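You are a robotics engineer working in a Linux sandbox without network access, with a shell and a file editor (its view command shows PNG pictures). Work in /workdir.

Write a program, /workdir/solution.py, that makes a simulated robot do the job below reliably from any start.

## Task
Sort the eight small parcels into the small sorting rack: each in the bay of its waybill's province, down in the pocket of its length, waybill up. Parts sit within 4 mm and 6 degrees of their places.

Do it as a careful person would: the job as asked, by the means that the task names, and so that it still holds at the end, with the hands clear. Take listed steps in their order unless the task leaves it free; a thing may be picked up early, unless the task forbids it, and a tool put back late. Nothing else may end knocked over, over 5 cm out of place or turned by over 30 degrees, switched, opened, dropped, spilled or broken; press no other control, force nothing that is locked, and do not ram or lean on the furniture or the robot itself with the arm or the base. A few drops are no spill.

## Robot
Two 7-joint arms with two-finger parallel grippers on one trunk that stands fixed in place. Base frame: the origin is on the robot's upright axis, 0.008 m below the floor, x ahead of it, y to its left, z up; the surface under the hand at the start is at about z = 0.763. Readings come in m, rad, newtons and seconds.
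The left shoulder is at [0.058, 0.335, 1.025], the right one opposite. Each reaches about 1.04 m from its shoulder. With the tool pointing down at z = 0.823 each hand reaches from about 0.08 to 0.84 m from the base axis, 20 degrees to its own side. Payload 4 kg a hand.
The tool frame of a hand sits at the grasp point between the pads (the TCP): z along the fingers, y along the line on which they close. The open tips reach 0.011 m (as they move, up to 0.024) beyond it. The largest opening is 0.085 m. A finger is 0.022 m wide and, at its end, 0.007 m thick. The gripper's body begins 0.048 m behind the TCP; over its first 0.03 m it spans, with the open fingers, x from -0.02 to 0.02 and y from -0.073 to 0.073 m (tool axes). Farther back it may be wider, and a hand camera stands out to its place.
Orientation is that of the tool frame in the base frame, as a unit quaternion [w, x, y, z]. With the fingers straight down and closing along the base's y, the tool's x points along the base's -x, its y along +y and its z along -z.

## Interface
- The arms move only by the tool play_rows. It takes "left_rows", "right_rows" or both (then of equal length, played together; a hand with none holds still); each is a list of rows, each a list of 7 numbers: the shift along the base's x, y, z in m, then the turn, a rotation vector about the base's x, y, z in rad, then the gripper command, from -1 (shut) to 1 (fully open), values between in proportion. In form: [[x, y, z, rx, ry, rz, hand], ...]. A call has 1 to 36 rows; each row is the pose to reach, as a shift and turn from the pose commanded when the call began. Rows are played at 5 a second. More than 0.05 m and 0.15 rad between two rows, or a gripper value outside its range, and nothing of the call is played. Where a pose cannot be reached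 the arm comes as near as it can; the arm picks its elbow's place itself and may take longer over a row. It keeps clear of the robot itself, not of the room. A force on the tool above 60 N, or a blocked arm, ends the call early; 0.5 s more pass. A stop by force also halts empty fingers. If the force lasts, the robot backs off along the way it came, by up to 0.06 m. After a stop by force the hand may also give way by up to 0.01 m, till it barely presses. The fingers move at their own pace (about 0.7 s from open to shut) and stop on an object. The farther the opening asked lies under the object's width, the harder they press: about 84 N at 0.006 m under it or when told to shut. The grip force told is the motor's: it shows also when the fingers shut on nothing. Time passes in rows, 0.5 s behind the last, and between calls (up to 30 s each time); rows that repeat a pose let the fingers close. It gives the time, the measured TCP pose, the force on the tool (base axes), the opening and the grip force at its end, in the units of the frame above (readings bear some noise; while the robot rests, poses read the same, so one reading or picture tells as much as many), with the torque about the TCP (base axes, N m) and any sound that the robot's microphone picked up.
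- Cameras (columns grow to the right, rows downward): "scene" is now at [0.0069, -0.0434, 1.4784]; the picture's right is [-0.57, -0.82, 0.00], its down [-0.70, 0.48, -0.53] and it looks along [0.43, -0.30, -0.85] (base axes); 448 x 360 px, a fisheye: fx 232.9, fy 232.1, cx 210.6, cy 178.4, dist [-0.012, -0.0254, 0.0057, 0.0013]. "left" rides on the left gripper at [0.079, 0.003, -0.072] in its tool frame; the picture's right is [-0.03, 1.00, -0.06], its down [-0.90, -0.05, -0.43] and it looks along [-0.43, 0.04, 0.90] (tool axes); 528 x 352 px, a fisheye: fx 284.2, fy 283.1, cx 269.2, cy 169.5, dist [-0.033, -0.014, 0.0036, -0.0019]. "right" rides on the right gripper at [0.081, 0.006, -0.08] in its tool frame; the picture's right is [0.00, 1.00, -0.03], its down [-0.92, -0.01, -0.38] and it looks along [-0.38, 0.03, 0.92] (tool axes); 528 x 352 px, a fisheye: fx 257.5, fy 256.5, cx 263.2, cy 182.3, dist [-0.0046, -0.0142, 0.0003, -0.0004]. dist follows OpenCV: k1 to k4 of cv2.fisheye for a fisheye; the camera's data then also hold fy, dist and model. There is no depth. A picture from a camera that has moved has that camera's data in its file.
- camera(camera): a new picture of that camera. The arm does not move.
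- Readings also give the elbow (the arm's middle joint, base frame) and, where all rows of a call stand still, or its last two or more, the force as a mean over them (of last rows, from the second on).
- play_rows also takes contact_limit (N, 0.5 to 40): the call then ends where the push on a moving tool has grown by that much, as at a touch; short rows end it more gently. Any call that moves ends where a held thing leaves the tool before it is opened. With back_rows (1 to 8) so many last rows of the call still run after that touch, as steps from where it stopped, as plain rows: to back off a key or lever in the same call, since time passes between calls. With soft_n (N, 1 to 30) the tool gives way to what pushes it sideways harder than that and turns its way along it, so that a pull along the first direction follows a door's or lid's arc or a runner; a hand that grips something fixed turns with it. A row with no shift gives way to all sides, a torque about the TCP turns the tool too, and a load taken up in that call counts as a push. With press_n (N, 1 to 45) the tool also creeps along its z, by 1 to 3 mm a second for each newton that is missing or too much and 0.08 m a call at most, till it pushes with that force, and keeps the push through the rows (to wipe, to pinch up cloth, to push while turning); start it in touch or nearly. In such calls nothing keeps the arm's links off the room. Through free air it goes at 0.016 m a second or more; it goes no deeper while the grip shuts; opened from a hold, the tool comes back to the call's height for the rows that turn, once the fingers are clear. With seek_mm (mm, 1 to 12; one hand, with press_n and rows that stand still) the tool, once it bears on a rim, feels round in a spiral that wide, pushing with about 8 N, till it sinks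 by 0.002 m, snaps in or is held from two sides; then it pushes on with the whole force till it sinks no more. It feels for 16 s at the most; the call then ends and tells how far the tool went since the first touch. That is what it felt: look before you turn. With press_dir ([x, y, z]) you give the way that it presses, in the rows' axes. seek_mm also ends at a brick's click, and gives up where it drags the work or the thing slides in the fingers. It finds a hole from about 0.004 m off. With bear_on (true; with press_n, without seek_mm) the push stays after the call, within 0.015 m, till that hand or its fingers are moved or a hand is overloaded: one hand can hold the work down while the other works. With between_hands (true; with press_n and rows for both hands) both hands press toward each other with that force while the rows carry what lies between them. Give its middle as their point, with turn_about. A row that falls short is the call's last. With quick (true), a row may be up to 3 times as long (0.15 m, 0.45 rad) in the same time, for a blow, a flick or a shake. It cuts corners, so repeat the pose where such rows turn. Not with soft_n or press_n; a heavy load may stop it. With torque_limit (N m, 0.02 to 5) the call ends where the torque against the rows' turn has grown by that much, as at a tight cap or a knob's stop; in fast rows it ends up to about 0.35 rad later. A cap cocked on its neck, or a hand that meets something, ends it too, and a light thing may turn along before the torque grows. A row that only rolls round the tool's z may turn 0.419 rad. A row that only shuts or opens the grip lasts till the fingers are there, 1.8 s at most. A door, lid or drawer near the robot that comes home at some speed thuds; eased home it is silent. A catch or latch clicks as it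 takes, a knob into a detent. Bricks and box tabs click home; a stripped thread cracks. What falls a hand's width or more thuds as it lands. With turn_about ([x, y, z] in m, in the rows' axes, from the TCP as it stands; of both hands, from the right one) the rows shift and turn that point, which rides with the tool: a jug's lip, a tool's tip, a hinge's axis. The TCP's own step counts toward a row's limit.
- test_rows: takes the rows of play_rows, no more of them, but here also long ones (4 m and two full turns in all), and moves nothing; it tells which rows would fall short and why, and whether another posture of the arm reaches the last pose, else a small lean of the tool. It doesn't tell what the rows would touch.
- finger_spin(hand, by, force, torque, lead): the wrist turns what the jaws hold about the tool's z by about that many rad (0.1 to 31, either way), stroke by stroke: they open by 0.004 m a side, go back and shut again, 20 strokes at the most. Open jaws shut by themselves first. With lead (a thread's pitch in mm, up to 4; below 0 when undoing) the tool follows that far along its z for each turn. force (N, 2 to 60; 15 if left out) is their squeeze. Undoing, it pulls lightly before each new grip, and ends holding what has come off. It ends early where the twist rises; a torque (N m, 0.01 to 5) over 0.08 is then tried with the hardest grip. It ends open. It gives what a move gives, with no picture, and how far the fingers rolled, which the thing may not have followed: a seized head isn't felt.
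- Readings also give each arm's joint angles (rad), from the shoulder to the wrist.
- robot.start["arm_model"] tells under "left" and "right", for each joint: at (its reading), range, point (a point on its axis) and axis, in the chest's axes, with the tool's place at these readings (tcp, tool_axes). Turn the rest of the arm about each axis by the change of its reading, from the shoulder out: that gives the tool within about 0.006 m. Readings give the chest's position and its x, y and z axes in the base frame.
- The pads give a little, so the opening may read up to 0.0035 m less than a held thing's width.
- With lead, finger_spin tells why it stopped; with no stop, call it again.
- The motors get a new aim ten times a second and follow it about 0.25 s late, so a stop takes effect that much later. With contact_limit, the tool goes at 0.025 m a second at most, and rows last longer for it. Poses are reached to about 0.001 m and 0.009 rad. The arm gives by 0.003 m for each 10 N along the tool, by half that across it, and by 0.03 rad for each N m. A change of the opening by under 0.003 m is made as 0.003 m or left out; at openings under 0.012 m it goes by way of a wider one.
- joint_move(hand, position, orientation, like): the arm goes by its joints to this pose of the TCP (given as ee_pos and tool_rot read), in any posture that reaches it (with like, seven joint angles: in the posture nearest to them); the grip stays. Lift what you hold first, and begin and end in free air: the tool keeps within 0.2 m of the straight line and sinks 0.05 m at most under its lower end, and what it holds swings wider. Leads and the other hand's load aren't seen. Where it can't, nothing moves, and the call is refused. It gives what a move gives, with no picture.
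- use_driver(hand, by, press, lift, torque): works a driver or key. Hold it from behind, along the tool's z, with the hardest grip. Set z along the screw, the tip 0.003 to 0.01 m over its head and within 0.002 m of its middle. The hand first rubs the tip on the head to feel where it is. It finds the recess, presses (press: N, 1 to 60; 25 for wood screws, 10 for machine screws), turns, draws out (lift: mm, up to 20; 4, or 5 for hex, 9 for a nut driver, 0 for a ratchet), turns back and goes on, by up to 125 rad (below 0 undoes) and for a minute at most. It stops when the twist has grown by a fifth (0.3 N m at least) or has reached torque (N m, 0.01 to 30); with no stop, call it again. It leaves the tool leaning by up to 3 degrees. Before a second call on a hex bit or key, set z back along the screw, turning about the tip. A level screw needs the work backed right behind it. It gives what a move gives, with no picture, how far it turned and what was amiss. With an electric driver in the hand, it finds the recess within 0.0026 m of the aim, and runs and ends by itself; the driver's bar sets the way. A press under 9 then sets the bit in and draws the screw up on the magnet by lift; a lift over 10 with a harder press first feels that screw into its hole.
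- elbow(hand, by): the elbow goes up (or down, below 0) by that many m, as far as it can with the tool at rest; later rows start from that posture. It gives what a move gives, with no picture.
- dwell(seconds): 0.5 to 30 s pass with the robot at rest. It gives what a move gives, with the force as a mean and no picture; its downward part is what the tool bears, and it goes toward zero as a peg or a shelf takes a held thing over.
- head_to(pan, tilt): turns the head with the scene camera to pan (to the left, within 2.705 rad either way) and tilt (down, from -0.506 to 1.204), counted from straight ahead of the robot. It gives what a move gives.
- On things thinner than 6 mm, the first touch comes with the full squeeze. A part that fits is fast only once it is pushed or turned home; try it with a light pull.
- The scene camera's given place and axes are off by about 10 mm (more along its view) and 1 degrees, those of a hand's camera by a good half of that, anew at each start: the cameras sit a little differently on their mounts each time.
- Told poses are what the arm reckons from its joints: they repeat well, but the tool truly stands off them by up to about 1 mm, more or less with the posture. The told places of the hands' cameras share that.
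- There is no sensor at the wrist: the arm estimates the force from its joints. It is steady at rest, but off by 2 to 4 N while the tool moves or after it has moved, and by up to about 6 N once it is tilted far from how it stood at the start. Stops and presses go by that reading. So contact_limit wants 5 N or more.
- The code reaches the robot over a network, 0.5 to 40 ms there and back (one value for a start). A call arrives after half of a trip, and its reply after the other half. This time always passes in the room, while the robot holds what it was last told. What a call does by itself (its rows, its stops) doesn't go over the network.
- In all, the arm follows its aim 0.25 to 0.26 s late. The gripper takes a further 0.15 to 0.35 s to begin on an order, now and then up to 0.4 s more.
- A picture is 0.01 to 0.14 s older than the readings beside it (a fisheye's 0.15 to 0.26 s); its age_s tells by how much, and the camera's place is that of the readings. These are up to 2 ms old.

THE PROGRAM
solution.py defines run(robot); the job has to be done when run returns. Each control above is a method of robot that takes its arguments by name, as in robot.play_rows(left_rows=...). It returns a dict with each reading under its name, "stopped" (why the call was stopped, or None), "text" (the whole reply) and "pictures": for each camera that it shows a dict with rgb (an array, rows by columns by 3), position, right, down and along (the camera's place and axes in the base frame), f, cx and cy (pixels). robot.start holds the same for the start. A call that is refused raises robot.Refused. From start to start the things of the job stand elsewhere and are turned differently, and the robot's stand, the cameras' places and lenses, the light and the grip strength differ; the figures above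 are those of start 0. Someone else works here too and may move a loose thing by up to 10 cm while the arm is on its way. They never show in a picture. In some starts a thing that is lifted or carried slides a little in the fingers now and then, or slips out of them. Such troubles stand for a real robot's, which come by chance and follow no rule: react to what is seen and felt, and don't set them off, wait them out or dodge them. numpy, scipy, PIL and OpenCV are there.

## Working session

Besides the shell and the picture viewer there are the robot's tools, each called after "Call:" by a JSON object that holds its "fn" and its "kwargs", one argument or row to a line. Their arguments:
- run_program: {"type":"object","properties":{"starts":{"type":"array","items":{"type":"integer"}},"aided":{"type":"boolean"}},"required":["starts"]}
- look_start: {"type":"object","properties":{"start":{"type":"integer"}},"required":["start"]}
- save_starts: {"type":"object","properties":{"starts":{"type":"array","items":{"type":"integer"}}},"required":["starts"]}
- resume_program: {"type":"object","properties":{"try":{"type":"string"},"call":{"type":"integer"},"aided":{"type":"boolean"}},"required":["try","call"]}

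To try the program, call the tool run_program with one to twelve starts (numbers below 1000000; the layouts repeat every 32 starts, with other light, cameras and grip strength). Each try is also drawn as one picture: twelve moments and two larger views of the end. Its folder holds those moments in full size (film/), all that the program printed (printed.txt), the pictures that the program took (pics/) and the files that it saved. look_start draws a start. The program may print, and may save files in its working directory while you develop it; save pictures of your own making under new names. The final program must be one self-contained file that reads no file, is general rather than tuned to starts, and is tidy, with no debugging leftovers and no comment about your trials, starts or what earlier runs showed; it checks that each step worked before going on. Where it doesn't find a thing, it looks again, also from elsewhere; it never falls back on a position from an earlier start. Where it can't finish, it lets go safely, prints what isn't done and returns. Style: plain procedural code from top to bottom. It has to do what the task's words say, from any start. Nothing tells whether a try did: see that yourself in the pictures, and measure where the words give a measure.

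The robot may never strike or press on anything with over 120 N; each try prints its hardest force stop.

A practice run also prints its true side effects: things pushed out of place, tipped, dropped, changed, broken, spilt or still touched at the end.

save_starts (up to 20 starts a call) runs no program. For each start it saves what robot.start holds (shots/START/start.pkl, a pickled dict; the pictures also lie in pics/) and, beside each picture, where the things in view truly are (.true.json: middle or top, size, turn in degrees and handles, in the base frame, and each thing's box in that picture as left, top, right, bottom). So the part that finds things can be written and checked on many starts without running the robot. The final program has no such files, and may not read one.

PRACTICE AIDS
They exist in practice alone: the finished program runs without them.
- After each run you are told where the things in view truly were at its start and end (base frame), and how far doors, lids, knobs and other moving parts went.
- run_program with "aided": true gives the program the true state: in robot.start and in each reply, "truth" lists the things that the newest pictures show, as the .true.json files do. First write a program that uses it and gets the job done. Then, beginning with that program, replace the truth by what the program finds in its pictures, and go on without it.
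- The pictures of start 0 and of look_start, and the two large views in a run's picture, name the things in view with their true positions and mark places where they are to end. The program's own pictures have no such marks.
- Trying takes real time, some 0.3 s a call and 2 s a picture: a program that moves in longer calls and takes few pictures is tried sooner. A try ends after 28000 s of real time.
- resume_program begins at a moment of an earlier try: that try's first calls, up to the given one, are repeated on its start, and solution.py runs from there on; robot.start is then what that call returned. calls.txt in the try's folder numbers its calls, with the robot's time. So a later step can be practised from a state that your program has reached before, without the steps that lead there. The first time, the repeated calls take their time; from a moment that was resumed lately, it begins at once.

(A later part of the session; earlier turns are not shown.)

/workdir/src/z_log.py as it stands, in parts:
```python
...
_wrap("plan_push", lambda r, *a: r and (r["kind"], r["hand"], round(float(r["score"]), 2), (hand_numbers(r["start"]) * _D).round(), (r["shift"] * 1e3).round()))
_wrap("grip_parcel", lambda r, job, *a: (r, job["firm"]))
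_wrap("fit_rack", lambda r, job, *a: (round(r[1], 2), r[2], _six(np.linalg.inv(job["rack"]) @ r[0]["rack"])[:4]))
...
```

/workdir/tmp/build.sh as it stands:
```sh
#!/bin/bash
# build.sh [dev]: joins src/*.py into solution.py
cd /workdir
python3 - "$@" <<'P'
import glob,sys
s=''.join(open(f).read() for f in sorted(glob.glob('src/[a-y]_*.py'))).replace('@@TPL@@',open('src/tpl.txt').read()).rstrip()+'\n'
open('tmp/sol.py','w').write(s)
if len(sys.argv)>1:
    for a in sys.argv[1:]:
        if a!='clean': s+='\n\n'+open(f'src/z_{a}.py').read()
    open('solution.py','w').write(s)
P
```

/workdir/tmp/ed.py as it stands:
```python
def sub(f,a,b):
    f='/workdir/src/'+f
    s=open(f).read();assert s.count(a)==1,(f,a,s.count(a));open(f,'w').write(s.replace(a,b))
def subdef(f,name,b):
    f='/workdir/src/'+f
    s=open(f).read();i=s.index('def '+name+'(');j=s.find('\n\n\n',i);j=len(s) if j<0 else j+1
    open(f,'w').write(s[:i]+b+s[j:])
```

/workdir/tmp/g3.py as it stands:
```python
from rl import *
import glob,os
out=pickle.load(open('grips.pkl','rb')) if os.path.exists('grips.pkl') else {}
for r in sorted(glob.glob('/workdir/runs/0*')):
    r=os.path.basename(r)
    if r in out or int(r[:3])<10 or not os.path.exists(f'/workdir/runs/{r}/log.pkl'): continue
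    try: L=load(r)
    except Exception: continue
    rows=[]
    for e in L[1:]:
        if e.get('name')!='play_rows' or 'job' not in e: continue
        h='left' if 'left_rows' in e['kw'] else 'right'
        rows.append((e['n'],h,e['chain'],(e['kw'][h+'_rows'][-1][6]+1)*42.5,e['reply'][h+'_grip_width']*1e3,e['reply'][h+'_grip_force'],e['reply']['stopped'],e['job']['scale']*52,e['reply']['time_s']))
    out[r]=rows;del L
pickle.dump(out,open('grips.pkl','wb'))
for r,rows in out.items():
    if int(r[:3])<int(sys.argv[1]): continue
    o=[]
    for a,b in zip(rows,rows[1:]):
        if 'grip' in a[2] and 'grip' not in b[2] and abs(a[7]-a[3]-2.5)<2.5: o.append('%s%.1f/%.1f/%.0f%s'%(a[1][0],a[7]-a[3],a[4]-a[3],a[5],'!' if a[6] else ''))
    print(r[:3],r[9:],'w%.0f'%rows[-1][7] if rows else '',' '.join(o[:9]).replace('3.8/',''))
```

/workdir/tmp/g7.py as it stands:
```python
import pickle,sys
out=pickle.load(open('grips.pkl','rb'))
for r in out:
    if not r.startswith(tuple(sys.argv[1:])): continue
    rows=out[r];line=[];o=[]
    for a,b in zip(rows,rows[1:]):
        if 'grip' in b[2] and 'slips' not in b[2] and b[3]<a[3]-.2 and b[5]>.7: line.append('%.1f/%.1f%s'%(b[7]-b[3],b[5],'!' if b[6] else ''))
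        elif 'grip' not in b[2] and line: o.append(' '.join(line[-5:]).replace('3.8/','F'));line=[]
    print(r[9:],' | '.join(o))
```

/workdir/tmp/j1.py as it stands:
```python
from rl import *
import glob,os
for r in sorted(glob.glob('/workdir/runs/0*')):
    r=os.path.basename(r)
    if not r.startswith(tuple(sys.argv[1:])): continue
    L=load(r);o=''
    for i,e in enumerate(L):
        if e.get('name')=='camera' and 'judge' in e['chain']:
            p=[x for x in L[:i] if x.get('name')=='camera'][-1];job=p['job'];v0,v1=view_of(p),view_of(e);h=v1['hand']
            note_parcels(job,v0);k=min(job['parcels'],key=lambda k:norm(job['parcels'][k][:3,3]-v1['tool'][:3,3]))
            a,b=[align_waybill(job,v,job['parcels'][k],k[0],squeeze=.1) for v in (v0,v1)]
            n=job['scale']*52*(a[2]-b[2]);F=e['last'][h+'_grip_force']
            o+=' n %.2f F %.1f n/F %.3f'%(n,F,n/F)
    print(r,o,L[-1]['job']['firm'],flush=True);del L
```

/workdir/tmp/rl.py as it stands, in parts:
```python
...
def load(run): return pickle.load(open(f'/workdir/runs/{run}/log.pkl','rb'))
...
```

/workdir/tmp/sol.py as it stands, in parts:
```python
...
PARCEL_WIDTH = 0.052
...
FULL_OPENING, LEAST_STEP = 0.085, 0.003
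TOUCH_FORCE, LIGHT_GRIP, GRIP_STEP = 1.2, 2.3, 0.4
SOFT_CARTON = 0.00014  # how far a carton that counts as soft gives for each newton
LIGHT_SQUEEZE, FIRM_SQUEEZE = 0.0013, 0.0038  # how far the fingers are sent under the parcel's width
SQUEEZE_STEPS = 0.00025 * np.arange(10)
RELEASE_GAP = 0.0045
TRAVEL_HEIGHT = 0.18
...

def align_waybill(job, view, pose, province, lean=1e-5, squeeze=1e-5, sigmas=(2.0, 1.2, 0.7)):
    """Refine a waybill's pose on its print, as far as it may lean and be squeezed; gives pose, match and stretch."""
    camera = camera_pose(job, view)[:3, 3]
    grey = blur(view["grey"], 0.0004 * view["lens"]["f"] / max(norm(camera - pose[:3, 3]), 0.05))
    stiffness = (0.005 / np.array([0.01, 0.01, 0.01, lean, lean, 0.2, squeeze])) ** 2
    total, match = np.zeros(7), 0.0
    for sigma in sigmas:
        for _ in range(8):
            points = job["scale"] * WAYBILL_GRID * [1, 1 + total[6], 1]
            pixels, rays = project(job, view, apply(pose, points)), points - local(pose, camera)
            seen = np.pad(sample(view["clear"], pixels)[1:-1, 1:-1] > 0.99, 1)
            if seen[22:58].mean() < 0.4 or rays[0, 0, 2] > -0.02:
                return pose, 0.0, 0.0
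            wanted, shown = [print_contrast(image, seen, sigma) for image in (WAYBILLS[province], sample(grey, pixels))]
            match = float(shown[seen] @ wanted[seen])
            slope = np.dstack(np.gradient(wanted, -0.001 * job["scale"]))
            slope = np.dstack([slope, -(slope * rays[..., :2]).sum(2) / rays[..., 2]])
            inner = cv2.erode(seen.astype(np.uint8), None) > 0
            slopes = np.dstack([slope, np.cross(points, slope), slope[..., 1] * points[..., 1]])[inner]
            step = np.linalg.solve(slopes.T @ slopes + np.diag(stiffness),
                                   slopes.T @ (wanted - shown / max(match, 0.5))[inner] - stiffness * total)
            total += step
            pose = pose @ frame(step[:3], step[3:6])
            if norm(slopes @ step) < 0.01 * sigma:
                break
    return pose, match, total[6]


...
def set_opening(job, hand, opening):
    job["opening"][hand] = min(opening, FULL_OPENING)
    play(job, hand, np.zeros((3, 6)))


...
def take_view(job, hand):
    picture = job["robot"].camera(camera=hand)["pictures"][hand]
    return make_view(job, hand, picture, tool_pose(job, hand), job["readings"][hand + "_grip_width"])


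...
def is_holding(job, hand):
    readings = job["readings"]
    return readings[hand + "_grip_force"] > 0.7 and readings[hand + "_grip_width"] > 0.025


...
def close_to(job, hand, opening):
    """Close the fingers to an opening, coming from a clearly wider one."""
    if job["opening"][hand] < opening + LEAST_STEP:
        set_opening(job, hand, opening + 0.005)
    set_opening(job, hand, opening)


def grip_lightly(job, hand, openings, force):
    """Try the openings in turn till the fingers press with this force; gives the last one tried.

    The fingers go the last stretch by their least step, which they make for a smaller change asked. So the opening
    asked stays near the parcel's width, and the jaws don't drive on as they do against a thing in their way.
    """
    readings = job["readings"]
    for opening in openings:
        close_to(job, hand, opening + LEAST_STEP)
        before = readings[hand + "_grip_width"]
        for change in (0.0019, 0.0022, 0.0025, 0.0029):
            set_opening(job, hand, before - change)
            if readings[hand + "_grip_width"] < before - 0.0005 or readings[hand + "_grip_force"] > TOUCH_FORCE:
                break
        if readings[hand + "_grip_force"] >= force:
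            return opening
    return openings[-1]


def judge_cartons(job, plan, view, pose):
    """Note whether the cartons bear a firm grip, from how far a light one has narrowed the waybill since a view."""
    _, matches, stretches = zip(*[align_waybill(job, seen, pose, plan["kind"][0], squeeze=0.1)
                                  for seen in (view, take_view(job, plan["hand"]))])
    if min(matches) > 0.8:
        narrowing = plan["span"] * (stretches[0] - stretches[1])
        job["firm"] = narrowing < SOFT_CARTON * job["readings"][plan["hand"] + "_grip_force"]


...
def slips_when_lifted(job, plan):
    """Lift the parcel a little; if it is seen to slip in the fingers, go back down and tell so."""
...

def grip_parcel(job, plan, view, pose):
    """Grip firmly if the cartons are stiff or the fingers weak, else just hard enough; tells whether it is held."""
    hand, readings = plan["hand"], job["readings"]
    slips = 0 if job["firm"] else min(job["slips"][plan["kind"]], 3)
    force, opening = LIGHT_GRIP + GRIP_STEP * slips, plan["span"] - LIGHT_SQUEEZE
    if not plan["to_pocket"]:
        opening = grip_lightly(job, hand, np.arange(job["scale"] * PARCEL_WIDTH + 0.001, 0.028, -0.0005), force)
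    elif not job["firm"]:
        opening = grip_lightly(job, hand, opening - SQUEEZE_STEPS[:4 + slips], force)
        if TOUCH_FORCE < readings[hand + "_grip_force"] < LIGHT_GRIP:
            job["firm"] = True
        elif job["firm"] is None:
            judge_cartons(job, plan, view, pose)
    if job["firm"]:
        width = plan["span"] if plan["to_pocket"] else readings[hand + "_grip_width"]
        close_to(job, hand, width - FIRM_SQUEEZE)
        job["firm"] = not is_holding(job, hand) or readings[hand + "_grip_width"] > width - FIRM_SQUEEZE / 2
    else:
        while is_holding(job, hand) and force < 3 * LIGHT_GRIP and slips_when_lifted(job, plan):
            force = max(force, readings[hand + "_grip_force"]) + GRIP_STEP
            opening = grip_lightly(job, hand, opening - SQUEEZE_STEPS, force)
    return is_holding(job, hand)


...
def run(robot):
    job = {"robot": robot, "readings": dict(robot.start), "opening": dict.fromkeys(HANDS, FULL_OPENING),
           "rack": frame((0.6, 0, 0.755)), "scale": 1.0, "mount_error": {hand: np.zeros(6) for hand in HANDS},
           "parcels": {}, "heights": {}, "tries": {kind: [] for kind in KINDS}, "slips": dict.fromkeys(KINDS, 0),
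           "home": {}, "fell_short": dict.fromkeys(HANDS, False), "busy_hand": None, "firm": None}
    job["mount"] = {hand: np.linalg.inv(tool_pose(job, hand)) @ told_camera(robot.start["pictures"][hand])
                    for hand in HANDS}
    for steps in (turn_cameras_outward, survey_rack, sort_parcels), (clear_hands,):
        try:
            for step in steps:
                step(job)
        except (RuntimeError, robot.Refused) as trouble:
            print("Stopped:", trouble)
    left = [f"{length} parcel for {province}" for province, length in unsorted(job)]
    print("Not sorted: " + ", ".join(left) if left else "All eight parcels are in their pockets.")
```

Call:
{"fn": "run_program", "kwargs": {
  "starts": [164,165,166,167,168,169,170,171,172,173,174,175]
}}

```text
start 164: the program ran to its end; ended at 528 s after 237 calls; force stops 0; side effects: small henan short broken; picture: runs/047_start164/film.png
truly, at the start (base frame, m): long small parcel middle [0.499, -0.357, 0.769], turned -101.0 degrees; short small parcel middle [0.632, -0.361, 0.772], turned -153.0 degrees; short small parcel middle [0.782, 0.331, 0.77], turned 132.0 degrees; long small parcel middle [0.644, -0.262, 0.768], turned -101.0 degrees; short small parcel middle [0.485, -0.271, 0.773], turned -101.0 degrees; long small parcel middle [0.733, 0.236, 0.769], turned 38.0 degrees; long small parcel middle [0.612, 0.373, 0.77], turned 135.0 degrees; short small parcel middle [0.591, 0.251, 0.771], turned 67.0 degrees; green post tray middle [0.571, -0.314, 0.754], turned -97.0 degrees; small sorting rack middle [0.628, 0.007, 0.781], turned -110.0 degrees; grey post tray middle [0.677, 0.307, 0.754], turned -103.0 degrees
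truly, at the end (base frame, m): long small parcel middle [0.692, -0.057, 0.819], turned -111.0 degrees; short small parcel middle [0.603, -0.371, 0.772], turned -154.0 degrees; short small parcel middle [0.706, 0.019, 0.82], turned 70.0 degrees; long small parcel middle [0.558, -0.008, 0.777], turned -110.0 degrees; short small parcel middle [0.521, -0.071, 0.782], turned -110.0 degrees; long small parcel middle [0.743, 0.081, 0.818], turned 70.0 degrees; long small parcel middle [0.61, 0.131, 0.78], turned 69.0 degrees; short small parcel middle [0.654, -0.12, 0.821], turned 70.0 degrees; green post tray middle [0.571, -0.314, 0.754], turned -97.0 degrees; grey post tray middle [0.677, 0.307, 0.754], turned -103.0 degrees
Not sorted: short parcel for HENAN

start 165: the program ran to its end; ended at 417 s after 206 calls; force stops 0; side effects: none; picture: runs/047_start165/film.png
truly, at the start (base frame, m): long small parcel middle [0.695, 0.394, 0.784], turned -80.0 degrees; short small parcel middle [0.68, 0.297, 0.787], turned -145.0 degrees; short small parcel middle [0.581, -0.347, 0.785], turned -55.0 degrees; long small parcel middle [0.57, -0.227, 0.783], turned 89.0 degrees; short small parcel middle [0.535, 0.406, 0.788], turned -173.0 degrees; long small parcel middle [0.552, 0.281, 0.784], turned -88.0 degrees; long small parcel middle [0.693, -0.351, 0.785], turned -167.0 degrees; short small parcel middle [0.727, -0.247, 0.786], turned 80.0 degrees; green post tray middle [0.614, 0.344, 0.769], turned -87.0 degrees; small sorting rack middle [0.618, 0.02, 0.796], turned -98.0 degrees; grey post tray middle [0.651, -0.299, 0.769], turned -97.0 degrees
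truly, at the end (base frame, m): long small parcel middle [0.694, -0.029, 0.834], turned -98.0 degrees; short small parcel middle [0.55, 0.068, 0.796], turned -98.0 degrees; short small parcel middle [0.691, 0.048, 0.835], turned -98.0 degrees; long small parcel middle [0.553, -0.01, 0.791], turned 82.0 degrees; short small parcel middle [0.528, -0.079, 0.797], turned 82.0 degrees; long small parcel middle [0.714, 0.118, 0.833], turned -98.0 degrees; long small parcel middle [0.574, 0.137, 0.794], turned -98.0 degrees; short small parcel middle [0.671, -0.099, 0.836], turned 82.0 degrees; green post tray middle [0.614, 0.344, 0.769], turned -87.0 degrees; grey post tray middle [0.651, -0.299, 0.769], turned -97.0 degrees
All eight parcels are in their pockets.

start 166: the program ran to its end; ended at 438 s after 218 calls; force stops 0; side effects: none; picture: runs/047_start166/film.png
truly, at the start (base frame, m): long small parcel middle [0.593, -0.423, 0.789], turned 95.0 degrees; short small parcel middle [0.456, 0.388, 0.792], turned 151.0 degrees; short small parcel middle [0.445, -0.384, 0.79], turned -143.0 degrees; long small parcel middle [0.479, 0.282, 0.787], turned -91.0 degrees; short small parcel middle [0.61, -0.334, 0.793], turned 71.0 degrees; long small parcel middle [0.465, -0.27, 0.788], turned 81.0 degrees; long small parcel middle [0.623, 0.419, 0.79], turned -71.0 degrees; short small parcel middle [0.618, 0.314, 0.791], turned -115.0 degrees; small sorting rack middle [0.556, -0.002, 0.803], turned -81.0 degrees; grey post tray middle [0.539, -0.355, 0.771], turned -100.0 degrees; green post tray middle [0.554, 0.354, 0.771], turned -76.0 degrees; parcel middle [0.876, 0.033, 0.818], turned -102.0 degrees
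truly, at the end (base frame, m): long small parcel middle [0.654, -0.03, 0.845], turned 99.0 degrees; short small parcel middle [0.467, 0.028, 0.803], turned 99.0 degrees; short small parcel middle [0.626, 0.052, 0.846], turned -81.0 degrees; long small parcel middle [0.495, -0.055, 0.797], turned -81.0 degrees; short small parcel middle [0.492, -0.137, 0.804], turned 99.0 degrees; long small parcel middle [0.629, 0.136, 0.844], turned 99.0 degrees; long small parcel middle [0.469, 0.11, 0.8], turned -81.0 degrees; short small parcel middle [0.653, -0.113, 0.847], turned -82.0 degrees; grey post tray middle [0.539, -0.355, 0.771], turned -100.0 degrees; green post tray middle [0.554, 0.354, 0.771], turned -76.0 degrees
All eight parcels are in their pockets.

start 167: the program ran to its end; ended at 385 s after 192 calls; force stops 0; side effects: none; picture: runs/047_start167/film.png
truly, at the start (base frame, m): long small parcel middle [0.747, 0.274, 0.787], turned 141.0 degrees; short small parcel middle [0.7, -0.325, 0.79], turned 107.0 degrees; short small parcel middle [0.532, -0.443, 0.788], turned -49.0 degrees; long small parcel middle [0.519, -0.331, 0.785], turned -95.0 degrees; short small parcel middle [0.597, 0.358, 0.791], turned -78.0 degrees; long small parcel middle [0.704, -0.439, 0.786], turned -110.0 degrees; long small parcel middle [0.557, 0.28, 0.788], turned 101.0 degrees; short small parcel middle [0.708, 0.174, 0.789], turned 67.0 degrees; green post tray middle [0.655, 0.274, 0.77], turned 58.0 degrees; small sorting rack middle [0.615, -0.085, 0.8], turned -94.0 degrees
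truly, at the end (base frame, m): long small parcel middle [0.698, -0.13, 0.839], turned 86.0 degrees; short small parcel middle [0.541, -0.039, 0.8], turned 86.0 degrees; short small parcel middle [0.69, -0.049, 0.84], turned -94.0 degrees; long small parcel middle [0.55, -0.12, 0.795], turned -94.0 degrees; short small parcel middle [0.53, -0.195, 0.801], turned -94.0 degrees; long small parcel middle [0.709, 0.026, 0.838], turned -94.0 degrees; long small parcel middle [0.56, 0.035, 0.798], turned 86.0 degrees; short small parcel middle [0.679, -0.206, 0.841], turned 86.0 degrees; grey post tray middle [0.614, -0.385, 0.77], turned 88.0 degrees; green post tray middle [0.655, 0.275, 0.77], turned 58.0 degrees
All eight parcels are in their pockets.

start 168: the program ran to its end; ended at 544 s after 259 calls; force stops 0; side effects: small henan short broken; picture: runs/047_start168/film.png
truly, at the start (base frame, m): long small parcel middle [0.479, 0.272, 0.777], turned -99.0 degrees; short small parcel middle [0.71, -0.447, 0.78], turned -140.0 degrees; short small parcel middle [0.492, 0.174, 0.778], turned 45.0 degrees; long small parcel middle [0.662, -0.351, 0.775], turned 96.0 degrees; short small parcel middle [0.614, 0.287, 0.781], turned -37.0 degrees; long small parcel middle [0.573, -0.472, 0.776], turned 113.0 degrees; long small parcel middle [0.629, 0.193, 0.778], turned 89.0 degrees; short small parcel middle [0.534, -0.393, 0.779], turned 147.0 degrees; small sorting rack middle [0.586, -0.087, 0.791], turned -87.0 degrees; grey post tray middle [0.548, 0.233, 0.758], turned -86.0 degrees
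truly, at the end (base frame, m): long small parcel middle [0.684, -0.127, 0.835], turned -87.0 degrees; short small parcel middle [0.71, -0.447, 0.78], turned -139.0 degrees; short small parcel middle [0.662, -0.038, 0.836], turned 94.0 degrees; long small parcel middle [0.519, -0.135, 0.786], turned 93.0 degrees; short small parcel middle [0.507, -0.22, 0.792], turned -87.0 degrees; long small parcel middle [0.676, 0.047, 0.834], turned 93.0 degrees; long small parcel middle [0.508, 0.037, 0.789], turned 93.0 degrees; short small parcel middle [0.674, -0.21, 0.837], turned 93.0 degrees; grey post tray middle [0.548, 0.233, 0.758], turned -86.0 degrees; green post tray middle [0.615, -0.421, 0.758], turned -74.0 degrees
Not sorted: short parcel for HENAN

start 169: the program ran to its end; ended at 416 s after 205 calls; force stops 0; side effects: none; picture: runs/047_start169/film.png
truly, at the start (base frame, m): long small parcel middle [0.745, -0.477, 0.782], turned 84.0 degrees; short small parcel middle [0.715, -0.376, 0.785], turned -50.0 degrees; short small parcel middle [0.548, 0.306, 0.783], turned -157.0 degrees; long small parcel middle [0.561, 0.21, 0.78], turned -91.0 degrees; short small parcel middle [0.693, 0.224, 0.786], turned -133.0 degrees; long small parcel middle [0.57, -0.385, 0.781], turned -86.0 degrees; long small parcel middle [0.68, 0.331, 0.783], turned 86.0 degrees; short small parcel middle [0.597, -0.474, 0.784], turned 12.0 degrees; small sorting rack middle [0.588, -0.068, 0.796], turned -102.0 degrees; grey post tray middle [0.658, -0.423, 0.764], turned -85.0 degrees; green post tray middle [0.623, 0.272, 0.764], turned -91.0 degrees
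truly, at the end (base frame, m): long small parcel middle [0.672, -0.132, 0.84], turned 78.0 degrees; short small parcel middle [0.514, -0.007, 0.796], turned -102.0 degrees; short small parcel middle [0.676, -0.041, 0.842], turned -102.0 degrees; long small parcel middle [0.509, -0.097, 0.791], turned -102.0 degrees; short small parcel middle [0.477, -0.175, 0.797], turned -102.0 degrees; long small parcel middle [0.71, 0.036, 0.839], turned -103.0 degrees; long small parcel middle [0.548, 0.072, 0.794], turned 78.0 degrees; short small parcel middle [0.641, -0.211, 0.843], turned 78.0 degrees; green post tray middle [0.623, 0.272, 0.764], turned -91.0 degrees; grey post tray middle [0.658, -0.423, 0.764], turned -85.0 degrees
All eight parcels are in their pockets.

start 170: the program ran to its end; ended at 484 s after 258 calls; force stops 0; side effects: none; picture: runs/047_start170/film.png
truly, at the start (base frame, m): long small parcel middle [0.622, -0.433, 0.769], turned 88.0 degrees; short small parcel middle [0.745, -0.462, 0.772], turned -134.0 degrees; short small parcel middle [0.613, -0.515, 0.77], turned 122.0 degrees; long small parcel middle [0.577, 0.135, 0.767], turned -107.0 degrees; short small parcel middle [0.718, 0.11, 0.773], turned 78.0 degrees; long small parcel middle [0.759, 0.213, 0.768], turned -86.0 degrees; long small parcel middle [0.749, -0.561, 0.77], turned 69.0 degrees; short small parcel middle [0.589, 0.234, 0.771], turned 139.0 degrees; grey post tray middle [0.679, -0.487, 0.753], turned 82.0 degrees; small sorting rack middle [0.627, -0.161, 0.781], turned -116.0 degrees
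truly, at the end (base frame, m): long small parcel middle [0.687, -0.235, 0.821], turned 64.0 degrees; short small parcel middle [0.573, -0.091, 0.781], turned -115.0 degrees; short small parcel middle [0.71, -0.157, 0.822], turned 64.0 degrees; long small parcel middle [0.553, -0.17, 0.777], turned -116.0 degrees; short small parcel middle [0.507, -0.232, 0.782], turned 65.0 degrees; long small parcel middle [0.754, -0.094, 0.82], turned -116.0 degrees; long small parcel middle [0.619, -0.029, 0.78], turned 65.0 degrees; short small parcel middle [0.641, -0.295, 0.823], turned 64.0 degrees; grey post tray middle [0.679, -0.487, 0.753], turned 82.0 degrees
All eight parcels are in their pockets.

start 171: the program ran to its end; ended at 447 s after 249 calls; force stops 0; side effects: none; picture: runs/047_start171/film.png
truly, at the start (base frame, m): long small parcel middle [0.671, 0.312, 0.783], turned -106.0 degrees; short small parcel middle [0.513, 0.286, 0.786], turned -19.0 degrees; short small parcel middle [0.599, -0.223, 0.784], turned -79.0 degrees; long small parcel middle [0.689, -0.268, 0.781], turned 171.0 degrees; short small parcel middle [0.644, 0.419, 0.787], turned -20.0 degrees; long small parcel middle [0.52, 0.38, 0.782], turned -106.0 degrees; long small parcel middle [0.58, -0.34, 0.784], turned -35.0 degrees; short small parcel middle [0.677, -0.378, 0.785], turned 76.0 degrees; small sorting rack middle [0.546, 0.019, 0.795], turned -91.0 degrees; green post tray middle [0.641, -0.302, 0.766], turned -100.0 degrees; grey post tray middle [0.584, 0.347, 0.766], turned -81.0 degrees
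truly, at the end (base frame, m): long small parcel middle [0.632, -0.023, 0.836], turned -91.0 degrees; short small parcel middle [0.467, 0.06, 0.795], turned -91.0 degrees; short small parcel middle [0.62, 0.059, 0.837], turned -91.0 degrees; long small parcel middle [0.482, -0.021, 0.79], turned 89.0 degrees; short small parcel middle [0.465, -0.098, 0.796], turned -90.0 degrees; long small parcel middle [0.636, 0.136, 0.835], turned -91.0 degrees; long small parcel middle [0.483, 0.137, 0.793], turned -91.0 degrees; short small parcel middle [0.618, -0.1, 0.838], turned 90.0 degrees; grey post tray middle [0.585, 0.347, 0.766], turned -81.0 degrees; green post tray middle [0.641, -0.302, 0.766], turned -100.0 degrees
All eight parcels are in their pockets.

start 172: the program ran to its end; ended at 435 s after 232 calls; force stops 0; side effects: none; picture: runs/047_start172/film.png
truly, at the start (base frame, m): long small parcel middle [0.745, -0.323, 0.769], turned 65.0 degrees; short small parcel middle [0.736, -0.196, 0.772], turned -97.0 degrees; short small parcel middle [0.589, -0.336, 0.77], turned 55.0 degrees; long small parcel middle [0.644, 0.464, 0.767], turned 64.0 degrees; short small parcel middle [0.634, 0.362, 0.773], turned 108.0 degrees; long small parcel middle [0.586, -0.246, 0.768], turned 102.0 degrees; long small parcel middle [0.508, 0.354, 0.77], turned -174.0 degrees; short small parcel middle [0.518, 0.461, 0.771], turned 81.0 degrees; grey post tray middle [0.674, -0.274, 0.753], turned 100.0 degrees; small sorting rack middle [0.586, 0.054, 0.781], turned -80.0 degrees; green post tray middle [0.582, 0.401, 0.753], turned 88.0 degrees
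truly, at the end (base frame, m): long small parcel middle [0.676, 0.031, 0.82], turned 100.0 degrees; short small parcel middle [0.504, 0.079, 0.781], turned -80.0 degrees; short small parcel middle [0.649, 0.105, 0.821], turned 100.0 degrees; long small parcel middle [0.532, 0.005, 0.776], turned 100.0 degrees; short small parcel middle [0.531, -0.069, 0.782], turned 100.0 degrees; long small parcel middle [0.649, 0.181, 0.819], turned 100.0 degrees; long small parcel middle [0.506, 0.155, 0.779], turned -80.0 degrees; short small parcel middle [0.675, -0.045, 0.822], turned 100.0 degrees; green post tray middle [0.582, 0.401, 0.753], turned 88.0 degrees; grey post tray middle [0.674, -0.274, 0.753], turned 100.0 degrees
All eight parcels are in their pockets.

start 173: the program ran to its end; ended at 381 s after 192 calls; force stops 0; side effects: none; picture: runs/047_start173/film.png
truly, at the start (base frame, m): long small parcel middle [0.543, -0.377, 0.773], turned 81.0 degrees; short small parcel middle [0.67, -0.378, 0.776], turned -111.0 degrees; short small parcel middle [0.771, 0.387, 0.774], turned 86.0 degrees; long small parcel middle [0.786, 0.302, 0.771], turned 92.0 degrees; short small parcel middle [0.523, -0.282, 0.777], turned 76.0 degrees; long small parcel middle [0.636, 0.368, 0.772], turned 83.0 degrees; long small parcel middle [0.665, -0.286, 0.774], turned 92.0 degrees; short small parcel middle [0.647, 0.275, 0.775], turned -94.0 degrees; green post tray middle [0.608, -0.339, 0.755], turned -89.0 degrees; small sorting rack middle [0.629, 0.009, 0.787], turned -93.0 degrees
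truly, at the end (base frame, m): long small parcel middle [0.721, -0.042, 0.831], turned 86.0 degrees; short small parcel middle [0.546, 0.058, 0.787], turned -93.0 degrees; short small parcel middle [0.712, 0.048, 0.832], turned 87.0 degrees; long small parcel middle [0.555, -0.032, 0.782], turned 87.0 degrees; short small parcel middle [0.537, -0.115, 0.788], turned 87.0 degrees; long small parcel middle [0.732, 0.133, 0.83], turned 87.0 degrees; long small parcel middle [0.567, 0.141, 0.785], turned 87.0 degrees; short small parcel middle [0.703, -0.124, 0.834], turned -93.0 degrees; green post tray middle [0.608, -0.339, 0.755], turned -89.0 degrees; grey post tray middle [0.698, 0.335, 0.755], turned -83.0 degrees
All eight parcels are in their pockets.

start 174: the program ran to its end; ended at 434 s after 242 calls; force stops 0; side effects: none; picture: runs/047_start174/film.png
truly, at the start (base frame, m): long small parcel middle [0.513, 0.228, 0.778], turned -78.0 degrees; short small parcel middle [0.481, -0.438, 0.781], turned 65.0 degrees; short small parcel middle [0.491, 0.332, 0.779], turned 1.0 degrees; long small parcel middle [0.642, -0.461, 0.776], turned -88.0 degrees; short small parcel middle [0.637, 0.257, 0.782], turned 138.0 degrees; long small parcel middle [0.476, -0.347, 0.777], turned 78.0 degrees; long small parcel middle [0.653, 0.36, 0.779], turned -85.0 degrees; short small parcel middle [0.636, -0.345, 0.78], turned 81.0 degrees; small sorting rack middle [0.565, -0.063, 0.791], turned -88.0 degrees; green post tray middle [0.572, 0.293, 0.76], turned -85.0 degrees
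truly, at the end (base frame, m): long small parcel middle [0.661, -0.103, 0.835], turned -88.0 degrees; short small parcel middle [0.48, -0.022, 0.791], turned 92.0 degrees; short small parcel middle [0.642, -0.017, 0.836], turned -88.0 degrees; long small parcel middle [0.498, -0.108, 0.786], turned -89.0 degrees; short small parcel middle [0.484, -0.191, 0.793], turned 92.0 degrees; long small parcel middle [0.656, 0.065, 0.834], turned 92.0 degrees; long small parcel middle [0.494, 0.061, 0.789], turned -88.0 degrees; short small parcel middle [0.647, -0.185, 0.837], turned 92.0 degrees; grey post tray middle [0.566, -0.402, 0.76], turned -88.0 degrees; green post tray middle [0.572, 0.293, 0.76], turned -85.0 degrees
All eight parcels are in their pockets.

start 175: the program ran to its end; ended at 452 s after 213 calls; force stops 0; side effects: none; picture: runs/047_start175/film.png
truly, at the start (base frame, m): long small parcel middle [0.538, -0.345, 0.784], turned -113.0 degrees; short small parcel middle [0.527, -0.416, 0.787], turned 66.0 degrees; short small parcel middle [0.72, -0.395, 0.785], turned -28.0 degrees; long small parcel middle [0.687, -0.482, 0.782], turned 71.0 degrees; short small parcel middle [0.568, 0.387, 0.788], turned 131.0 degrees; long small parcel middle [0.605, 0.305, 0.783], turned -76.0 degrees; long small parcel middle [0.722, 0.415, 0.785], turned 119.0 degrees; short small parcel middle [0.742, 0.319, 0.786], turned 99.0 degrees; small sorting rack middle [0.625, -0.078, 0.798], turned -102.0 degrees; grey post tray middle [0.613, -0.414, 0.766], turned -109.0 degrees; green post tray middle [0.669, 0.35, 0.766], turned -80.0 degrees
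truly, at the end (base frame, m): long small parcel middle [0.708, -0.141, 0.842], turned -102.0 degrees; short small parcel middle [0.551, -0.018, 0.798], turned 78.0 degrees; short small parcel middle [0.712, -0.051, 0.843], turned -102.0 degrees; long small parcel middle [0.548, -0.107, 0.793], turned 78.0 degrees; short small parcel middle [0.516, -0.185, 0.799], turned 78.0 degrees; long small parcel middle [0.744, 0.027, 0.841], turned -102.0 degrees; long small parcel middle [0.581, 0.06, 0.796], turned 78.0 degrees; short small parcel middle [0.677, -0.218, 0.844], turned 78.0 degrees; grey post tray middle [0.613, -0.414, 0.766], turned -109.0 degrees; green post tray middle [0.669, 0.35, 0.766], turned -80.0 degrees
All eight parcels are in their pockets.
```

```bash
cd /workdir && cp solution.py bak/clean_047.py && tmp/build.sh log; ls runs/047_start164 runs/047_start164/pics | head -20; sed -n 48,70p runs/047_start164/calls.txt | tr '\n' ';'
```

```text
runs/047_start164:
calls.txt
film
film.png
pics
printed.txt
solution.py

runs/047_start164/pics:
000_left.json
000_left.png
000_right.json
000_right.png
000_scene.json
000_scene.png
011_right.json
011_right.png
013_right.json
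013_right.png
016_right.json
48 125.1 s camera;49 127.9 s play_rows;50 129.0 s play_rows;51 129.0 s camera;52 130.6 s play_rows;53 134.6 s play_rows;54 134.6 s camera;55 136.2 s play_rows;56 138.5 s play_rows;57 138.6 s camera;58 140.7 s play_rows;59 140.7 s camera;60 142.4 s play_rows;61 144.2 s play_rows;62 144.2 s camera;63 149.0 s play_rows;64 149.0 s camera;65 152.4 s play_rows;66 152.5 s camera;67 156.2 s play_rows;68 156.2 s camera;69 159.5 s play_rows;70 161.1 s play_rows;
```

Call:
{"fn": "run_program", "kwargs": {
  "starts": [164,168],
  "aided": true
}}

```text
start 164: the program ran to its end; ended at 382 s after 209 calls; force stops 0; side effects: none; picture: runs/048_start164/film.png
truly, at the start (base frame, m): long small parcel middle [0.499, -0.357, 0.769], turned -101.0 degrees; short small parcel middle [0.632, -0.361, 0.772], turned -153.0 degrees; short small parcel middle [0.782, 0.331, 0.77], turned 132.0 degrees; long small parcel middle [0.644, -0.262, 0.768], turned -101.0 degrees; short small parcel middle [0.485, -0.271, 0.773], turned -101.0 degrees; long small parcel middle [0.733, 0.236, 0.769], turned 38.0 degrees; long small parcel middle [0.612, 0.373, 0.77], turned 135.0 degrees; short small parcel middle [0.591, 0.251, 0.771], turned 67.0 degrees; green post tray middle [0.571, -0.314, 0.754], turned -97.0 degrees; small sorting rack middle [0.628, 0.007, 0.781], turned -110.0 degrees; grey post tray middle [0.677, 0.307, 0.754], turned -103.0 degrees
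truly, at the end (base frame, m): long small parcel middle [0.692, -0.058, 0.819], turned -110.0 degrees; short small parcel middle [0.572, 0.068, 0.781], turned -110.0 degrees; short small parcel middle [0.706, 0.019, 0.82], turned 70.0 degrees; long small parcel middle [0.559, -0.008, 0.777], turned -110.0 degrees; short small parcel middle [0.52, -0.071, 0.782], turned -110.0 degrees; long small parcel middle [0.743, 0.081, 0.818], turned 70.0 degrees; long small parcel middle [0.61, 0.13, 0.78], turned 70.0 degrees; short small parcel middle [0.654, -0.12, 0.821], turned 69.0 degrees; green post tray middle [0.571, -0.314, 0.754], turned -97.0 degrees; grey post tray middle [0.677, 0.307, 0.754], turned -103.0 degrees
All eight parcels are in their pockets.

start 168: the program ran to its end; ended at 552 s after 247 calls; force stops 0; side effects: small henan short broken; picture: runs/048_start168/film.png
truly, at the start (base frame, m): long small parcel middle [0.479, 0.272, 0.777], turned -99.0 degrees; short small parcel middle [0.71, -0.447, 0.78], turned -140.0 degrees; short small parcel middle [0.492, 0.174, 0.778], turned 45.0 degrees; long small parcel middle [0.662, -0.351, 0.775], turned 96.0 degrees; short small parcel middle [0.614, 0.287, 0.781], turned -37.0 degrees; long small parcel middle [0.573, -0.472, 0.776], turned 113.0 degrees; long small parcel middle [0.629, 0.193, 0.778], turned 89.0 degrees; short small parcel middle [0.534, -0.393, 0.779], turned 147.0 degrees; small sorting rack middle [0.586, -0.087, 0.791], turned -87.0 degrees; grey post tray middle [0.548, 0.233, 0.758], turned -86.0 degrees
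truly, at the end (base frame, m): long small parcel middle [0.684, -0.126, 0.835], turned -87.0 degrees; short small parcel middle [0.711, -0.447, 0.78], turned -139.0 degrees; short small parcel middle [0.663, -0.038, 0.836], turned 93.0 degrees; long small parcel middle [0.519, -0.135, 0.786], turned 93.0 degrees; short small parcel middle [0.507, -0.22, 0.792], turned -87.0 degrees; long small parcel middle [0.675, 0.047, 0.834], turned 93.0 degrees; long small parcel middle [0.508, 0.037, 0.789], turned 93.0 degrees; short small parcel middle [0.674, -0.21, 0.837], turned 93.0 degrees; grey post tray middle [0.548, 0.233, 0.758], turned -86.0 degrees; green post tray middle [0.615, -0.422, 0.758], turned -74.0 degrees
Not sorted: short parcel for HENAN
```

```bash
cd /workdir/tmp && python3 g3.py 99 && python3 g7.py 048 | cut -c1-260; python3 j1.py 048; python3 - <<'P'
import pickle
out=pickle.load(open('grips.pkl','rb'))
rows=out['048_start168']
print(rows[-1][7],' | '.join('%d %s %.1f %.1f %.1f'%(r[0],r[2].split('<')[1][:6],r[7]-r[3],r[7]-r[4],r[5]) for r in rows if 46<r[0]<75))
P
python3 - <<'P'
for r in ('047_start164','047_start168','048_start164'):
    s='';t=0
    for l in open(f'/workdir/runs/{r}/calls.txt'):
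        a=l.split()
        if not a[0].isdigit(): continue
        s+=('\n%s:'%a[0] if int(a[0])%100==0 else '')+('c' if a[3]=='camera' else str(min(9,int(float(a[1])-t))));t=float(a[1])
    print(r,s)
P
```

```text
164 0.5/6.1 F13.9 | F11.4 | F12.5 | -0.3/2.7 | 0.5/5.8 | 0.1/3.9 | 0.5/6.3 | 0.3/3.7
168 0.3/3.1 | F26.1 | F27.1 | F21.9 | F15.3 | F22.9 | F16.9 | 0.5/5.5
048_start164  n 0.58 F 6.1 n/F 0.096 False
048_start168  n 0.37 F 3.1 n/F 0.120 False
56.22776282692083 47 reach_ -16.0 -16.2 0.0 | 49 close_ -1.7 -2.2 0.0 | 50 grip_l -0.3 -2.2 0.1 | 51 grip_l 0.0 -2.2 0.0 | 52 grip_l 0.3 0.6 3.1 | 54 close_ 3.8 3.0 0.1 | 55 let_go -6.0 -5.8 0.0 | 56 let_go -6.0 -5.8 0.1 | 58 travel -28.8 -29.0 0.0 | 60 travel -16.0 -15.8 0.0 | 62 travel -16.0 -15.8 0.1 | 64 travel -16.0 -15.8 0.1 | 66 travel -16.0 -15.8 0.1 | 68 travel -16.0 -15.8 0.0 | 69 travel -16.0 -15.8 0.0 | 71 reach_ -16.0 -15.8 0.1 | 73 reach_ -16.0 -15.8 0.0
047_start164 1530533c4c2c2c4c61c5c723c3c3c5c71c6c82c41c5c4c4c21c14c12c2c11c4c3c3c311c4c9c642c9c6c4c5c25c11c2c11c
100:4c4c4c34c12c2c11c5c4c5c5c5c5c54c3c3c250c11c2c11c4c4c4c25c12c2c11c5c3c3c251c13c2c11c4c4c4c21c1c4c12c2
200:c31c54c4c4c5c42c71c8c42c62c7c42c72c7c4
047_start168 1530533c3c2c2c4c61c5c724c5c3c5c72c6c82c32c5c3c3c2111c111c3c4c5c5c71c4c4c25c11c2c11c3c3c4c34c13c2c11
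100:c5c4c4c352c11c2c11c5c4c7c4c4c5c4c6c4c63c3c4c2111c1c5c11c2c11c3c3c4c21c1c4c13c2c11c4c3c3c2111c1c61c11
200:c3c11c5c3c3c21c2c52c12c2c11c63c4c7c42c62c8c42c62c8c42c62c8c4
048_start164 1530533c3c2c2c4c61c4c623c3c3c5c71c5c72c42c3c3c4c31c14c12c2c11c4c3c3c251c12c2c11c5c4c4c25c11c2c11c3c
100:4c4c21c1c4c13c2c11c54c3c3c21c1c5c11c2c11c4c4c4c21c1c5c12c2c11c5c3c4c21c1c50c13c2c11c4c4c4c2111c1c4c1
200:2c2c31c3c4
```

```bash
cd /workdir/tmp && python3 j1.py 046 | cut -c10- > j.txt; python3 j1.py 044 045 048 | cut -c10- >> j.txt; python3 - <<'P'
import pickle,numpy as np
out=pickle.load(open('grips.pkl','rb'));J={l.split()[0]:l.split()[2] for l in open('j.txt') if len(l.split())>3}
T=[]
for k,rows in out.items():
    if k[:3] not in('044','045','046','048'): continue
    q=[(b[7]+3-a[4],b[5]) for a,b in zip(rows,rows[1:]) if b[2].startswith('set_opening<grip_l') and b[5]>.7]
    f=[(b[4]-b[3],b[5]) for b in rows if b[2].startswith('set_opening<close_to<grip_p') and abs(b[7]-b[3]-3.8)<.1]
    first=next(x for x in q if x[1]>=2.3)
    drops=sum('left the tool' in str(b[6]) for b in rows);lifts=sum('slips_when' in b[2] for b in rows)
    T.append((np.median([x[1] for x in f]) if f else 0,'%4s q %.1f F %.1f n %s | '%(k[9:],*first,J.get(k[9:]))+('firm %.0f gap %.1f..%.1f'%(np.median([x[1] for x in f]),min(x[0] for x in f),max(x[0] for x in f)) if f else 'lifts %d'%lifts)+' drops %d'%drops))
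for t in sorted(T): print(t[1])
P
grep -l "broken" ../runs/*/printed.txt | head
```

```text
   2 q 1.1 F 2.4 n 0.88 | lifts 10 drops 0
  17 q 1.2 F 2.3 n 0.47 | lifts 8 drops 0
  30 q 1.8 F 2.9 n 1.03 | lifts 8 drops 0
 129 q 1.0 F 2.9 n 0.43 | lifts 8 drops 0
 137 q 1.4 F 2.3 n 0.57 | lifts 12 drops 0
 146 q 1.6 F 3.2 n 0.81 | lifts 8 drops 0
 157 q 1.4 F 4.6 n 0.92 | lifts 8 drops 0
 158 q 1.8 F 2.4 n 0.53 | lifts 8 drops 0
 159 q 1.6 F 2.7 n 0.71 | lifts 8 drops 0
 161 q 1.7 F 3.7 n 0.65 | lifts 8 drops 0
 147 q 1.3 F 2.6 n -0.01 | firm 7 gap 3.4..3.4 drops 0
 149 q 2.7 F 3.3 n 0.44 | firm 7 gap 2.6..2.9 drops 0
 143 q 1.5 F 2.7 n 0.30 | firm 7 gap 2.7..2.7 drops 0
 142 q 1.7 F 2.6 n 0.15 | firm 8 gap 2.7..2.7 drops 0
 153 q 1.8 F 2.8 n 0.24 | firm 8 gap 2.8..2.8 drops 0
 141 q 1.6 F 2.6 n 0.29 | firm 8 gap 2.9..2.9 drops 0
 152 q 1.0 F 3.0 n 0.01 | firm 9 gap 3.4..3.7 drops 0
  23 q 1.6 F 2.7 n 0.35 | firm 10 gap 2.3..2.8 drops 0
 155 q 1.1 F 3.4 n 0.21 | firm 10 gap 3.0..3.0 drops 0
 151 q 1.3 F 3.0 n 0.14 | firm 11 gap 2.7..3.1 drops 0
 154 q 1.1 F 2.8 n 0.36 | firm 11 gap 3.2..3.6 drops 0
 156 q 1.5 F 3.1 n 0.22 | firm 12 gap 2.6..3.0 drops 0
 162 q 1.3 F 3.8 n 0.42 | firm 12 gap 2.3..2.6 drops 0
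 164 q 1.6 F 6.1 n 0.58 | firm 12 gap 1.6..2.4 drops 0
 160 q 1.6 F 2.7 n 0.10 | firm 14 gap 3.0..3.0 drops 0
 148 q 1.1 F 3.2 n 0.32 | firm 15 gap 1.8..2.0 drops 0
 144 q 1.2 F 6.8 n 0.50 | firm 20 gap 2.6..3.0 drops 2
 168 q 0.8 F 3.1 n 0.37 | firm 22 gap 0.8..2.4 drops 1
 145 q 0.9 F 6.6 n 0.15 | firm 23 gap 3.0..3.3 drops 0
 140 q 0.9 F 3.6 n 0.07 | firm 26 gap 2.9..2.9 drops 0
 163 q 1.5 F 6.1 n 0.25 | firm 28 gap 2.9..2.9 drops 2
 150 q 1.6 F 6.1 n 0.32 | firm 30 gap 2.3..2.7 drops 1
```

```bash
cd /workdir && cp -r src bak/src6 && cd tmp && python3 - <<'P'
from ed import *
subdef('f_work.py','grip_lightly','''def squeeze(job, hand, opening):
    """Close the fingers gently to an opening; gives their force.

    They go the last stretch by their least step, which they make for a smaller change asked. So the opening asked
    stays near the parcel's width, and the jaws don't drive on as they do against a thing in their way.
    """
    readings = job["readings"]
    close_to(job, hand, opening + LEAST_STEP)
    before = readings[hand + "_grip_width"]
    for change in (0.0019, 0.0022, 0.0025, 0.0029):
        set_opening(job, hand, before - change)
        if readings[hand + "_grip_width"] < before - 0.0005 or readings[hand + "_grip_force"] > TOUCH_FORCE:
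            break
    return readings[hand + "_grip_force"]


def feel_width(job, hand):
    """Close the fingers bit by bit till they bear on the parcel; gives how wide it is between them."""
    opening = min(job["opening"][hand] - LEAST_STEP, job["scale"] * PARCEL_WIDTH)
    while squeeze(job, hand, opening) < LIGHT_GRIP and opening > 0.028:
        opening -= 0.0005
    return job["readings"][hand + "_grip_width"] + 0.0003
''')
subdef('f_work.py','judge_cartons','''def note_give(job, plan, view, pose, depth):
    """Note by what share of a squeeze the carton gives, from how far its waybill has narrowed since a view."""
    _, matches, stretches = zip(*[align_waybill(job, seen, pose, plan["kind"][0], squeeze=0.1)
                                  for seen in (view, take_view(job, plan["hand"]))])
    if min(matches) > 0.8:
        job["give"].append(plan["span"] * (stretches[0] - stretches[1]) / depth)
''')
subdef('f_work.py','grip_parcel','''def grip_parcel(job, plan, view, pose):
    """Grip the parcel just as hard as it needs; tells whether the fingers hold it.

    Only stiff cartons get a firm grip, where a light one isn't enough or where they are to be turned over.
    """
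    hand, to_pocket = plan["hand"], plan["to_pocket"]
    width = plan["span"] if to_pocket else feel_width(job, hand)
    force = LIGHT_GRIP + GRIP_STEP * (min(job["slips"][plan["kind"]], 3) if to_pocket else 2)
    for step, depth in enumerate(LIGHT_SQUEEZES):
        if (step > 3 or not to_pocket) and job["give"] and np.median(job["give"]) < STIFF_CARTON:
            close_to(job, hand, width - FIRM_SQUEEZE)
            break
        pressing = squeeze(job, hand, width - depth)
        if to_pocket and pressing > TOUCH_FORCE:
            note_give(job, plan, view, pose, depth)
        if pressing >= force:
            if pressing > 3 * LIGHT_GRIP or not slips_when_lifted(job, plan):
                break
            force = pressing + GRIP_STEP
    return is_holding(job, hand)
''')
sub('a_base.py','''SOFT_CARTON = 0.00014  # how far a carton that counts as soft gives for each newton
LIGHT_SQUEEZE, FIRM_SQUEEZE = 0.0013, 0.0038  # how far the fingers are sent under the parcel's width
SQUEEZE_STEPS = 0.00025 * np.arange(10)
''','''LIGHT_SQUEEZES, FIRM_SQUEEZE = np.arange(0.0013, 0.004, 0.00025), 0.0038  # how far the fingers go under the width
STIFF_CARTON = 0.25  # the share of a squeeze by which a stiff carton gives at the most
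''')
sub('f_work.py','"busy_hand": None, "firm": None}','"busy_hand": None, "give": []}')
sub('f_work.py','plan["kind"][0], squeeze=0.1)','plan["kind"][0], stretch=0.1)')
sub('b_see.py','lean=1e-5, squeeze=1e-5,','lean=1e-5, stretch=1e-5,')
sub('b_see.py','0.2, squeeze])','0.2, stretch])')
sub('b_see.py','as far as it may lean and be squeezed;','as far as it may lean and stretch;')
sub('z_log.py','(r, job["firm"])','(r, np.round(job["give"], 2))')
P
cd .. && tmp/build.sh log && awk 'length>120{print FILENAME": "FNR}' tmp/sol.py; grep -n 'firm"\|squeeze=' solution.py
```

```text
(no output)
```

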